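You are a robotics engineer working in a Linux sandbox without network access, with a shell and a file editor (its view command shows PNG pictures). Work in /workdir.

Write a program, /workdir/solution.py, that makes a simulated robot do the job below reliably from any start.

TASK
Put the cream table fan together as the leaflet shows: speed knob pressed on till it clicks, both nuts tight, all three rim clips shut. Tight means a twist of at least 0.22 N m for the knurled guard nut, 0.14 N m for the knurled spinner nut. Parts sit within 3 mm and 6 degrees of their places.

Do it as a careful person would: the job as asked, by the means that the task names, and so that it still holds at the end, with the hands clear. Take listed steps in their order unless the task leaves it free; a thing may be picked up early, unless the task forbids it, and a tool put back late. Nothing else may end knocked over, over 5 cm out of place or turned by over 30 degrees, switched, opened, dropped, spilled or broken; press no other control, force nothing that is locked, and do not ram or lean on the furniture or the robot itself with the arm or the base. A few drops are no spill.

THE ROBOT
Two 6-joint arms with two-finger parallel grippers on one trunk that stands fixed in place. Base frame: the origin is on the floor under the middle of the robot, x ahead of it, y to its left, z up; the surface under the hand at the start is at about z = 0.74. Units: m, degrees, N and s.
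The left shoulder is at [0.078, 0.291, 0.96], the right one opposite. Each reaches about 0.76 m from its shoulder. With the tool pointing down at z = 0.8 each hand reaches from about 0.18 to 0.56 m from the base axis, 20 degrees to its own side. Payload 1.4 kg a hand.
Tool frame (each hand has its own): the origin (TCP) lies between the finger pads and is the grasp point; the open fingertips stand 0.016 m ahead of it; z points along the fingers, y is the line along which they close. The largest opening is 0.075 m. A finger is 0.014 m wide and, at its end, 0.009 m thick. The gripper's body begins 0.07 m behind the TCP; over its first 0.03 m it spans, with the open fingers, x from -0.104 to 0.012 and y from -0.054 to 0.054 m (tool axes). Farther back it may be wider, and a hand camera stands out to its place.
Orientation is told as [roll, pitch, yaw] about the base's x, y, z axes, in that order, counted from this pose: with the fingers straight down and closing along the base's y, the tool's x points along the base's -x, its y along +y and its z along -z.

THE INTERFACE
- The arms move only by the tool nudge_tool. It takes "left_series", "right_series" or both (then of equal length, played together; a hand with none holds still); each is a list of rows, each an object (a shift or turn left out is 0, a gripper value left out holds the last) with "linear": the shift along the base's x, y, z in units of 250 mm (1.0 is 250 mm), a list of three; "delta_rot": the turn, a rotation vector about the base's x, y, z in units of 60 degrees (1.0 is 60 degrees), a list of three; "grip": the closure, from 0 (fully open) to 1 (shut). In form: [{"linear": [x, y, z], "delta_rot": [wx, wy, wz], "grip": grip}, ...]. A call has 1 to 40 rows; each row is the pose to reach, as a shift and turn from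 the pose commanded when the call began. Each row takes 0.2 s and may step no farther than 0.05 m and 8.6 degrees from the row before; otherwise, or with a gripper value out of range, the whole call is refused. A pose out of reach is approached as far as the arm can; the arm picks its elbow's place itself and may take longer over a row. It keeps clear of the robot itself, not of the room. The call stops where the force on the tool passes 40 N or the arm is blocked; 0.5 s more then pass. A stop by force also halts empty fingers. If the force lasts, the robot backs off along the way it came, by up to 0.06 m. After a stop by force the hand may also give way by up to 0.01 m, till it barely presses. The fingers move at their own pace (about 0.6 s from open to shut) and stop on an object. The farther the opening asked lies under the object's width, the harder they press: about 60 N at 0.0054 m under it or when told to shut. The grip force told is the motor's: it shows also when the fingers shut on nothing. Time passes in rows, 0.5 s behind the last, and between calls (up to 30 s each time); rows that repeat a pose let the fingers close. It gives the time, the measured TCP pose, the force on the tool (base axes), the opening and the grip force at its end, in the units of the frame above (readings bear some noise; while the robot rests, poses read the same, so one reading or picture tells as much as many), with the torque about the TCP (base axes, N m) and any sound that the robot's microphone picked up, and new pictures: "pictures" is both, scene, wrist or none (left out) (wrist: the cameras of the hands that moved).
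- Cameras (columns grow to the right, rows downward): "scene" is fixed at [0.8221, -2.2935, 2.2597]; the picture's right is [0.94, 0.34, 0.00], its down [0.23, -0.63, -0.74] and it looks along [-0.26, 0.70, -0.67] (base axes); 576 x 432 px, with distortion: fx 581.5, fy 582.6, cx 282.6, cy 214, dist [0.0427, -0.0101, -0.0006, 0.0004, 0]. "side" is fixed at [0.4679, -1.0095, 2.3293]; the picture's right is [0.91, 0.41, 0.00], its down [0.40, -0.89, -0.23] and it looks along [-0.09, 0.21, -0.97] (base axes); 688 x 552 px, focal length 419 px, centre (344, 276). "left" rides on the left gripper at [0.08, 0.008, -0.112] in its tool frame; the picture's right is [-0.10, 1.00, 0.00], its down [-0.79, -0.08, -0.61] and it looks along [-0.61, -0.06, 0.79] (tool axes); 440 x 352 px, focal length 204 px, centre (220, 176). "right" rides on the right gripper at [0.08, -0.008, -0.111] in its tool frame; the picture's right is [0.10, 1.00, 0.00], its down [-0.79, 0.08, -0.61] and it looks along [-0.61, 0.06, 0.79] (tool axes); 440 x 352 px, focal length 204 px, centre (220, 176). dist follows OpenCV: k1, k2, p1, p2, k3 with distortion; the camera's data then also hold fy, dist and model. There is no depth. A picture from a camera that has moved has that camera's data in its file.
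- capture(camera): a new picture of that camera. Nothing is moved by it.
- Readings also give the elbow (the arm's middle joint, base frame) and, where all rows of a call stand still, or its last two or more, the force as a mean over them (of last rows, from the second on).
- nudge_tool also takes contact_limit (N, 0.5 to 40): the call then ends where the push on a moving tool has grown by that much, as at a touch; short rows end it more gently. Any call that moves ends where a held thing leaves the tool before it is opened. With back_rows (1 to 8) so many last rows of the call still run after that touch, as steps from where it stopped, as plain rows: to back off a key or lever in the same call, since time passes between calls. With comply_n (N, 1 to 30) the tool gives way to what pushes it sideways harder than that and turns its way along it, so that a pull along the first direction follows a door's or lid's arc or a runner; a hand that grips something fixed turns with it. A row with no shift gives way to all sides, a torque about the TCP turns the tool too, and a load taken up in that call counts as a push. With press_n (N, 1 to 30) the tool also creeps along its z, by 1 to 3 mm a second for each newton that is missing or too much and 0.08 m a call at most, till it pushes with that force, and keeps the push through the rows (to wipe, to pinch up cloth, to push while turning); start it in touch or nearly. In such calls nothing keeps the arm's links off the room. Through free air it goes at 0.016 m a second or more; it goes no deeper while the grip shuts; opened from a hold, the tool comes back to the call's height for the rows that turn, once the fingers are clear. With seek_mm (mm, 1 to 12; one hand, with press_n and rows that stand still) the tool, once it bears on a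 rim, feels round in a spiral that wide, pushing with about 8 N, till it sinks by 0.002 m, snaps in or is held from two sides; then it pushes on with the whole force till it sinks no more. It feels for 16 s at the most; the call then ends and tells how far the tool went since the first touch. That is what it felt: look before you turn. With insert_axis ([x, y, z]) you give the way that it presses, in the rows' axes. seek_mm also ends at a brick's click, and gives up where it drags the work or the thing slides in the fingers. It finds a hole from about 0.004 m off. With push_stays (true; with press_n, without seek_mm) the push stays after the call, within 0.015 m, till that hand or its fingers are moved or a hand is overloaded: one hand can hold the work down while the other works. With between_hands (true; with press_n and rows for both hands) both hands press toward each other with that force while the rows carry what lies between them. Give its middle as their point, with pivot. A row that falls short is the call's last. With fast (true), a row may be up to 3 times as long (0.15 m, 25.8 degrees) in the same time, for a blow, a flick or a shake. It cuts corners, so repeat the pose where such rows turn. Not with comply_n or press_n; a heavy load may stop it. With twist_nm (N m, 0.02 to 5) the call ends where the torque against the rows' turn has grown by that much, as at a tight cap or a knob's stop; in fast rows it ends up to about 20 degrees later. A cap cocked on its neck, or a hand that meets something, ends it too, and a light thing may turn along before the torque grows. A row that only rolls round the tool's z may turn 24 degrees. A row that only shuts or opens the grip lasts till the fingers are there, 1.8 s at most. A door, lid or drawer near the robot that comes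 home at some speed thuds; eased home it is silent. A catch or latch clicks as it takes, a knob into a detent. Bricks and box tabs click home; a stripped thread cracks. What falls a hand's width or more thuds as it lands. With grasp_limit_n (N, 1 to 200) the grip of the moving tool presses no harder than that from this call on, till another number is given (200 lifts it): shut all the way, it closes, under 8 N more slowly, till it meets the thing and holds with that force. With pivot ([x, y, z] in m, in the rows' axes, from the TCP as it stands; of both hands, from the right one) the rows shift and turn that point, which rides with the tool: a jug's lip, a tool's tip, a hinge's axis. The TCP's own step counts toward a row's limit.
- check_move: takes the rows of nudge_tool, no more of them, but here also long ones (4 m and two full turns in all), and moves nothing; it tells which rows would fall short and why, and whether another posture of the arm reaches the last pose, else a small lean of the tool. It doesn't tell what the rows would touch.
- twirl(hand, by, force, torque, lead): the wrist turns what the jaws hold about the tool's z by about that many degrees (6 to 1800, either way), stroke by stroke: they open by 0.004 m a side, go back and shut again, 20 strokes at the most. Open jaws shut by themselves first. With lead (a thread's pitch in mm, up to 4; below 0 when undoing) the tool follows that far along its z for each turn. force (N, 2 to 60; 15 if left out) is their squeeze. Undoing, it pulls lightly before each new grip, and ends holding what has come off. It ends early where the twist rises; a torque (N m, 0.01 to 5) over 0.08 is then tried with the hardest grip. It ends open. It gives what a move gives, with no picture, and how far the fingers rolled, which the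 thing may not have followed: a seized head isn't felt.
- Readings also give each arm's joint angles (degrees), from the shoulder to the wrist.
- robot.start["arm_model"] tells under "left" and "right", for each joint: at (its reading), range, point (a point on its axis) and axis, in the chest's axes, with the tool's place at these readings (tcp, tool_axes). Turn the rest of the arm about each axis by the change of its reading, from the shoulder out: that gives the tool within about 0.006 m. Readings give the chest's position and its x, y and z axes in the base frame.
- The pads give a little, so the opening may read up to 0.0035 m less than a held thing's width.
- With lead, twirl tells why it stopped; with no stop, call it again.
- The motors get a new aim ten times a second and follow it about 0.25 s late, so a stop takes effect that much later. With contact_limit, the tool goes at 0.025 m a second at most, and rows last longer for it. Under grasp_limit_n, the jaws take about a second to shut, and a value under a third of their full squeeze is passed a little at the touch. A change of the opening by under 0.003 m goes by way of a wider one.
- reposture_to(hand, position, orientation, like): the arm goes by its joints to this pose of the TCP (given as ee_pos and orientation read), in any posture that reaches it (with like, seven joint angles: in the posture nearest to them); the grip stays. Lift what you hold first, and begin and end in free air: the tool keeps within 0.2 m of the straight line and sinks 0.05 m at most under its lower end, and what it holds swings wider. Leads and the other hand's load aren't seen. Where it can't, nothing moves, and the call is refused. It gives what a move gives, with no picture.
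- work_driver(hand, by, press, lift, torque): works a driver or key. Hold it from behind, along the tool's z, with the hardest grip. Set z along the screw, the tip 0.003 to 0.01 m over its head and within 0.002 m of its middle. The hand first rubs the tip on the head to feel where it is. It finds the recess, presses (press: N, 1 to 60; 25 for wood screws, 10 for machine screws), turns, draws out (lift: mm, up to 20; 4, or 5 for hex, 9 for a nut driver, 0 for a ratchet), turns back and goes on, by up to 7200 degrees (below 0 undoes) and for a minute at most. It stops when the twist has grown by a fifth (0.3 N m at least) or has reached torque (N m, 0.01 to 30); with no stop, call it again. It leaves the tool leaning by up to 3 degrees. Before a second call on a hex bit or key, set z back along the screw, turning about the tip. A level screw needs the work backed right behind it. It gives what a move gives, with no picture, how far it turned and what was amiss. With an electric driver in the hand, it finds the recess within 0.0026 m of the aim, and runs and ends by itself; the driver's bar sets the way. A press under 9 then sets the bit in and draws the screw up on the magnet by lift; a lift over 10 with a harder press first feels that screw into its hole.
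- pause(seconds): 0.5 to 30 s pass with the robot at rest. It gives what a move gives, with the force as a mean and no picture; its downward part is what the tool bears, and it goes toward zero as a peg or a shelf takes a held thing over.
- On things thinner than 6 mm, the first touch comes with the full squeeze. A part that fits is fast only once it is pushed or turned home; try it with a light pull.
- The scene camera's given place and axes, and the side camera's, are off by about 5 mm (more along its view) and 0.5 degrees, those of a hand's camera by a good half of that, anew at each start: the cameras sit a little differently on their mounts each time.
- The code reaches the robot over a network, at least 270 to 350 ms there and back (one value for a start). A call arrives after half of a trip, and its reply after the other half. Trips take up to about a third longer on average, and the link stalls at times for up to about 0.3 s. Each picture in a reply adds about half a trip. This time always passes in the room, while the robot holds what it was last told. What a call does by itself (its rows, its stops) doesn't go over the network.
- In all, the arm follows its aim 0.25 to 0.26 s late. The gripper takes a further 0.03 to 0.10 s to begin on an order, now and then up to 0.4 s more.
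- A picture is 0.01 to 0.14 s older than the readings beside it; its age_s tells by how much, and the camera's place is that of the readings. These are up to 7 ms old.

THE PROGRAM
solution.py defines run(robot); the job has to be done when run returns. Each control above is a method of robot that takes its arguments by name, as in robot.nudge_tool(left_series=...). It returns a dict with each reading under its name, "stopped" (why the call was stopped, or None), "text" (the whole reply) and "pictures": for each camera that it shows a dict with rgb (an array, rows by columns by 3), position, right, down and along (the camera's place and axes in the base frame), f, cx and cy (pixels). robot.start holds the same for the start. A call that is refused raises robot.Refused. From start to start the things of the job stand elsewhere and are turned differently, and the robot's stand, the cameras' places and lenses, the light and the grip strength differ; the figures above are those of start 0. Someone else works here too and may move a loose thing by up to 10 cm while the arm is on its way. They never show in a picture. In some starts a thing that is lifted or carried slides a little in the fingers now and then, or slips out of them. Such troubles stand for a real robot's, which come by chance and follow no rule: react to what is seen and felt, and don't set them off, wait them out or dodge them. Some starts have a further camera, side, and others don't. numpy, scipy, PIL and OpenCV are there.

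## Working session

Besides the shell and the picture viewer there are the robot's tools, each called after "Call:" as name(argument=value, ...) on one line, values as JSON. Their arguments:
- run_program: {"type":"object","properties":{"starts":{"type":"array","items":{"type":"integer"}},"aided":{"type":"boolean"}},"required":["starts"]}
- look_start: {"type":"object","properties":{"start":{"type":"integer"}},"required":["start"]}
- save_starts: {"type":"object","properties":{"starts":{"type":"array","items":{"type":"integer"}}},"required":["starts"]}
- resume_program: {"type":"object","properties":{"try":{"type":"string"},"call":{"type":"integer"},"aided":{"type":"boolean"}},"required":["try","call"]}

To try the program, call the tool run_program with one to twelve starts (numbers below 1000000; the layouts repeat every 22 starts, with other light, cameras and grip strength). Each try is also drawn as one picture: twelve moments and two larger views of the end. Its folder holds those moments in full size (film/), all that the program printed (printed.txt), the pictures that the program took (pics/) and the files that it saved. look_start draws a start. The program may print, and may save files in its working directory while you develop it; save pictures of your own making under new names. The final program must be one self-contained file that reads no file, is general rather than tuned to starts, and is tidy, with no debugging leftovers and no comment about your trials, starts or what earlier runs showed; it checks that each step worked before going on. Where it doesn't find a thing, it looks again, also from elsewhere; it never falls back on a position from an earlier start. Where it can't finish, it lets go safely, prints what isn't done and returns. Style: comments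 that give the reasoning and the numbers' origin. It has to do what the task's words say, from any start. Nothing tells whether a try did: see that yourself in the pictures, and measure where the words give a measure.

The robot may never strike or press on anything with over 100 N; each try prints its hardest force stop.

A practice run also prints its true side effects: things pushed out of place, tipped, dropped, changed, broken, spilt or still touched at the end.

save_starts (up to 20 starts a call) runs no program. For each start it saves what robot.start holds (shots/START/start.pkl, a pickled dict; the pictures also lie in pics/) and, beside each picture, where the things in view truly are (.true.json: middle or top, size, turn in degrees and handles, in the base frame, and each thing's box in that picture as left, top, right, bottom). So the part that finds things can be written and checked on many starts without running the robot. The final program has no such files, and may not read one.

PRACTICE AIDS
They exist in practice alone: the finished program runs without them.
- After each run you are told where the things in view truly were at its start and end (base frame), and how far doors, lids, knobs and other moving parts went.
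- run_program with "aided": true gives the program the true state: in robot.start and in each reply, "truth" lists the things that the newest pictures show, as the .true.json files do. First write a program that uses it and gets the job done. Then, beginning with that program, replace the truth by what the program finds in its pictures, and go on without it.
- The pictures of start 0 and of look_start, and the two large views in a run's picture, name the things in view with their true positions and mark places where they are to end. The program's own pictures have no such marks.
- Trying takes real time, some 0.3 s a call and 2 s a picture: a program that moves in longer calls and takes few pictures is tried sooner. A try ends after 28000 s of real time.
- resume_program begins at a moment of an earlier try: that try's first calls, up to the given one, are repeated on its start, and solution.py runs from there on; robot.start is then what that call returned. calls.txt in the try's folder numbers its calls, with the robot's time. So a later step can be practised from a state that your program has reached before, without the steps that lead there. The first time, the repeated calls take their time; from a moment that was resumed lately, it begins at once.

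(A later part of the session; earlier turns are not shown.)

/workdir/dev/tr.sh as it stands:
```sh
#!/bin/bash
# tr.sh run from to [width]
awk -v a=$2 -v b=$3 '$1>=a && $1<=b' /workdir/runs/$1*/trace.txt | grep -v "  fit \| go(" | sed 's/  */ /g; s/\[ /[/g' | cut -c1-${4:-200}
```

Call:
run_program(starts=[22,24,25,31], aided=true)

```text
start 22: the program ran to its end; ended at 745 s after 331 calls; force stops 0; side effects: none; picture: runs/028_start22/film.png
truly, at the start (base frame, m): cream table fan middle [0.427, -0.075, 0.841], turned -42.0 degrees; rear guard middle [0.579, -0.272, 0.757], turned 65.0 degrees; blue propeller middle [0.656, -0.028, 0.753], turned -130.0 degrees; front guard middle [0.278, 0.076, 0.768], turned -47.0 degrees; speed knob middle [0.425, 0.197, 0.749], turned 43.0 degrees; knurled guard nut middle [0.489, 0.157, 0.747], turned 158.0 degrees; knurled spinner nut middle [0.571, 0.14, 0.749], turned -159.0 degrees; back rim clip middle [0.353, 0.147, 0.748], turned to 110.0 degrees (shut 0.0, open 110.0); red plug middle [0.288, 0.285, 0.746], turned -45.0 degrees; red test lead middle [0.181, 0.207, 0.742]; left rim clip middle [0.179, 0.105, 0.748], turned to 110.0 degrees (shut 0.0, open 110.0); red plug middle [0.26, 0.314, 0.746], turned -45.0 degrees; yellow plug middle [0.232, 0.342, 0.746], turned -45.0 degrees; yellow test lead middle [0.124, 0.263, 0.742]; yellow plug middle [0.203, 0.37, 0.746], turned -45.0 degrees; right rim clip middle [0.302, -0.025, 0.748], turned to 110.0 degrees (shut 0.0, open 110.0)
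truly, at the end (base frame, m): cream table fan middle [0.427, -0.075, 0.841], turned -42.0 degrees; rear guard middle [0.438, -0.058, 0.917], turned 169.0 degrees; blue propeller middle [0.656, -0.028, 0.753], turned -130.0 degrees; front guard middle [0.278, 0.076, 0.768], turned -47.0 degrees; speed knob middle [0.382, -0.125, 0.773], turned 29.0 degrees; knurled guard nut middle [0.489, 0.157, 0.747], turned 158.0 degrees; knurled spinner nut middle [0.571, 0.14, 0.749], turned -159.0 degrees; yellow plug middle [0.232, 0.342, 0.746], turned -45.0 degrees; red plug middle [0.26, 0.314, 0.746], turned -45.0 degrees; yellow plug middle [0.203, 0.37, 0.746], turned -45.0 degrees; red plug middle [0.288, 0.285, 0.746], turned -45.0 degrees; red plug middle [0.175, 0.398, 0.746], turned -45.0 degrees; red plug middle [0.147, 0.427, 0.746], turned -45.0 degrees; yellow test lead middle [0.124, 0.263, 0.742]; red test lead middle [0.181, 0.207, 0.742]; back rim clip middle [0.353, 0.147, 0.748], turned to 110.0 degrees (shut 0.0, open 110.0)
truly, parts that move: back rim clip turns from 0 (shut) to 110 (open) degrees: 110 at the start, 110 to 110 on the way, 110 at the end; left rim clip turns from 0 (shut) to 110 (open) degrees: 110 at the start, 110 to 110 on the way, 110 at the end; right rim clip turns from 0 (shut) to 110 (open) degrees: 110 at the start, 110 to 110 on the way, 110 at the end
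fit_rear_guard: the rear guard has shifted in the fingers
fit_rear_guard: the fan is not where it was
fit_rear_guard: the rear guard is not where it was
fit_rear_guard: the rear guard is not to be seen
fit_rear_guard: the rear guard is not to be seen
Giving up: the rear guard is not to be seen. Not done: the rear guard, the guard nut, the propeller, the spinner nut, the front guard, the rim clips.
calls 331 clock 745.1 real 578 cpu 83

start 24: the program ran to its end; ended at 1988 s after 873 calls; force stops 0; side effects: none; picture: runs/028_start24/film.png
truly, at the start (base frame, m): cream table fan middle [0.427, -0.084, 0.841], turned -41.0 degrees; rear guard middle [0.559, -0.216, 0.757], turned -48.0 degrees; blue propeller middle [0.691, -0.051, 0.753], turned 5.0 degrees; front guard middle [0.316, 0.116, 0.768], turned -52.0 degrees; speed knob middle [0.438, 0.188, 0.749], turned 30.0 degrees; knurled guard nut middle [0.406, 0.256, 0.747], turned -21.0 degrees; knurled spinner nut middle [0.576, 0.068, 0.749], turned -144.0 degrees; red plug middle [0.175, 0.398, 0.746], turned -45.0 degrees; yellow plug middle [0.203, 0.37, 0.746], turned -45.0 degrees; red plug middle [0.147, 0.427, 0.746], turned -45.0 degrees; yellow plug middle [0.232, 0.342, 0.746], turned -45.0 degrees; right rim clip middle [0.331, 0.014, 0.748], turned to 110.0 degrees (shut 0.0, open 110.0); red plug middle [0.26, 0.314, 0.746], turned -45.0 degrees; red plug middle [0.288, 0.285, 0.746], turned -45.0 degrees; yellow test lead middle [0.124, 0.263, 0.742]; red test lead middle [0.181, 0.207, 0.742]
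truly, at the end (base frame, m): cream table fan middle [0.427, -0.083, 0.841], turned -41.0 degrees; rear guard middle [0.446, -0.061, 0.907], turned -40.0 degrees; blue propeller middle [0.451, -0.061, 0.922], turned 36.0 degrees; front guard middle [0.446, -0.06, 0.949], turned -42.0 degrees; speed knob middle [0.382, -0.135, 0.773], turned 56.0 degrees; knurled guard nut middle [0.446, -0.061, 0.899], turned -59.0 degrees; knurled spinner nut middle [0.446, -0.061, 0.945], turned -37.0 degrees; right rim clip middle [0.476, -0.149, 0.919], turned to 0.0 degrees (shut 0.0, open 110.0); yellow test lead middle [0.124, 0.263, 0.742]; red test lead middle [0.181, 0.207, 0.742]; back rim clip middle [0.509, 0.011, 0.919], turned to 0.3 degrees (shut 0.0, open 110.0)
truly, parts that move: right rim clip turns from 0 (shut) to 110 (open) degrees: 110 at the start, -0 to 110 on the way, 0 at the end; left rim clip turns from 0 (shut) to 110 (open) degrees: 110 at the start, -0 to 110 on the way, 0 at the end; back rim clip turns from 0 (shut) to 110 (open) degrees: 110 at the start, 0.3 to 110 on the way, 0.3 at the end
fit_knob: the speed knob does not go on
fit_guard_nut: the guard nut is not where it was
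The fan is put together.
calls 873 clock 1987.8 real 1748 cpu 79

start 25: the program ran to its end; ended at 1222 s after 535 calls; force stops 0; side effects: none; picture: runs/028_start25/film.png
truly, at the start (base frame, m): cream table fan middle [0.535, -0.164, 0.841], turned -45.0 degrees; rear guard middle [0.655, -0.289, 0.757], turned -47.0 degrees; blue propeller middle [0.722, -0.064, 0.753], turned -39.0 degrees; front guard middle [0.429, -0.015, 0.768], turned -48.0 degrees; speed knob middle [0.527, 0.216, 0.749], turned 91.0 degrees; knurled guard nut middle [0.627, 0.046, 0.747], turned 55.0 degrees; knurled spinner nut middle [0.448, 0.167, 0.749], turned -102.0 degrees; black plug middle [0.189, 0.384, 0.746], turned -45.0 degrees; black plug middle [0.161, 0.413, 0.746], turned -45.0 degrees; red plug middle [0.217, 0.356, 0.746], turned -45.0 degrees; red plug middle [0.246, 0.328, 0.746], turned -45.0 degrees; red plug middle [0.104, 0.469, 0.746], turned -45.0 degrees; yellow plug middle [0.274, 0.299, 0.746], turned -45.0 degrees; yellow plug middle [0.076, 0.497, 0.746], turned -45.0 degrees; yellow plug middle [0.302, 0.271, 0.746], turned -45.0 degrees; yellow plug middle [0.048, 0.526, 0.746], turned -45.0 degrees
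truly, at the end (base frame, m): cream table fan middle [0.535, -0.164, 0.841], turned -45.0 degrees; rear guard middle [0.557, -0.143, 0.907], turned -44.0 degrees; blue propeller middle [0.618, 0.043, 0.753], turned -29.0 degrees; front guard middle [0.43, -0.016, 0.768], turned -48.0 degrees; speed knob middle [0.487, -0.211, 0.773], turned -167.0 degrees; knurled guard nut middle [0.557, -0.142, 0.899], turned 13.0 degrees; knurled spinner nut middle [0.448, 0.167, 0.749], turned -102.0 degrees; yellow plug middle [0.302, 0.271, 0.746], turned -45.0 degrees; red plug middle [0.331, 0.243, 0.746], turned -45.0 degrees; red plug middle [0.359, 0.215, 0.746], turned -45.0 degrees; red plug middle [0.104, 0.469, 0.746], turned -45.0 degrees; yellow test lead middle [0.195, 0.193, 0.742]; yellow plug middle [0.076, 0.497, 0.746], turned -45.0 degrees; red test lead middle [0.252, 0.136, 0.742]; yellow plug middle [0.048, 0.526, 0.746], turned -45.0 degrees; yellow test lead middle [-0.031, 0.419, 0.742]
truly, parts that move: left rim clip turns from 0 (shut) to 110 (open) degrees: 110 at the start, 110 to 110 on the way, 110 at the end; back rim clip turns from 0 (shut) to 110 (open) degrees: 110 at the start, 110 to 110 on the way, 110 at the end; right rim clip turns from 0 (shut) to 110 (open) degrees: 110 at the start, 110 to 110 on the way, 110 at the end
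fit_propeller: no hand can carry the propeller to the fan
fit_propeller: no hand can carry the propeller to the fan
fit_propeller: no hand can carry the propeller to the fan
fit_propeller: no hand can carry the propeller to the fan
fit_propeller: no hand can carry the propeller to the fan
Giving up: no hand can carry the propeller to the fan. Not done: the propeller, the spinner nut, the front guard, the rim clips.
calls 535 clock 1222.1 real 1058 cpu 74

start 31: the program ran to its end; ended at 2157 s after 918 calls; force stops 0; side effects: none; picture: runs/028_start31/film.png
truly, at the start (base frame, m): cream table fan middle [0.472, -0.11, 0.841], turned -48.0 degrees; rear guard middle [0.616, -0.252, 0.757], turned -47.0 degrees; blue propeller middle [0.736, -0.099, 0.753], turned 19.0 degrees; front guard middle [0.354, 0.04, 0.768], turned -37.0 degrees; speed knob middle [0.641, 0.082, 0.749], turned -30.0 degrees; knurled guard nut middle [0.471, 0.143, 0.747], turned -168.0 degrees; knurled spinner nut middle [0.509, 0.221, 0.749], turned -82.0 degrees; red plug middle [0.182, 0.391, 0.746], turned -45.0 degrees; red plug middle [0.21, 0.363, 0.746], turned -45.0 degrees; black plug middle [0.154, 0.42, 0.746], turned -45.0 degrees; yellow plug middle [0.239, 0.335, 0.746], turned -45.0 degrees; yellow plug middle [0.267, 0.306, 0.746], turned -45.0 degrees; red plug middle [0.295, 0.278, 0.746], turned -45.0 degrees; red plug middle [0.324, 0.25, 0.746], turned -45.0 degrees; red test lead middle [0.104, 0.284, 0.742]; yellow test lead middle [0.16, 0.228, 0.742]
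truly, at the end (base frame, m): cream table fan middle [0.472, -0.11, 0.841], turned -49.0 degrees; rear guard middle [0.495, -0.09, 0.907], turned -49.0 degrees; blue propeller middle [0.499, -0.087, 0.922], turned 74.0 degrees; front guard middle [0.495, -0.089, 0.949], turned -12.0 degrees; speed knob middle [0.421, -0.154, 0.773], turned -31.0 degrees; knurled guard nut middle [0.495, -0.09, 0.899], turned -165.0 degrees; knurled spinner nut middle [0.495, -0.09, 0.945], turned -173.0 degrees; red plug middle [0.21, 0.363, 0.746], turned -45.0 degrees; yellow plug middle [0.239, 0.335, 0.746], turned -45.0 degrees; red plug middle [0.182, 0.391, 0.746], turned -45.0 degrees; yellow plug middle [0.267, 0.306, 0.746], turned -45.0 degrees; black plug middle [0.154, 0.42, 0.746], turned -45.0 degrees; left rim clip middle [0.397, -0.122, 0.929], turned to 110.0 degrees (shut 0.0, open 110.0); red plug middle [0.295, 0.278, 0.746], turned -45.0 degrees; red plug middle [0.324, 0.25, 0.746], turned -45.0 degrees; red test lead middle [0.104, 0.284, 0.742]
truly, parts that move: back rim clip turns from 0 (shut) to 110 (open) degrees: 110 at the start, 107.4 to 110 on the way, 107.4 at the end; left rim clip turns from 0 (shut) to 110 (open) degrees: 110 at the start, 109.8 to 110 on the way, 110 at the end; right rim clip turns from 0 (shut) to 110 (open) degrees: 110 at the start, 110 to 110 on the way, 110 at the end
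fit_front_guard: the front guard has slipped out of the fingers
fit_front_guard: the front guard is not to be seen
fit_front_guard: the front guard is not to be seen
fit_front_guard: the front guard is not to be seen
fit_front_guard: the front guard is not to be seen
Giving up: the front guard is not to be seen. Not done: the front guard, the rim clips.
calls 918 clock 2156.8 real 1751 cpu 134
```

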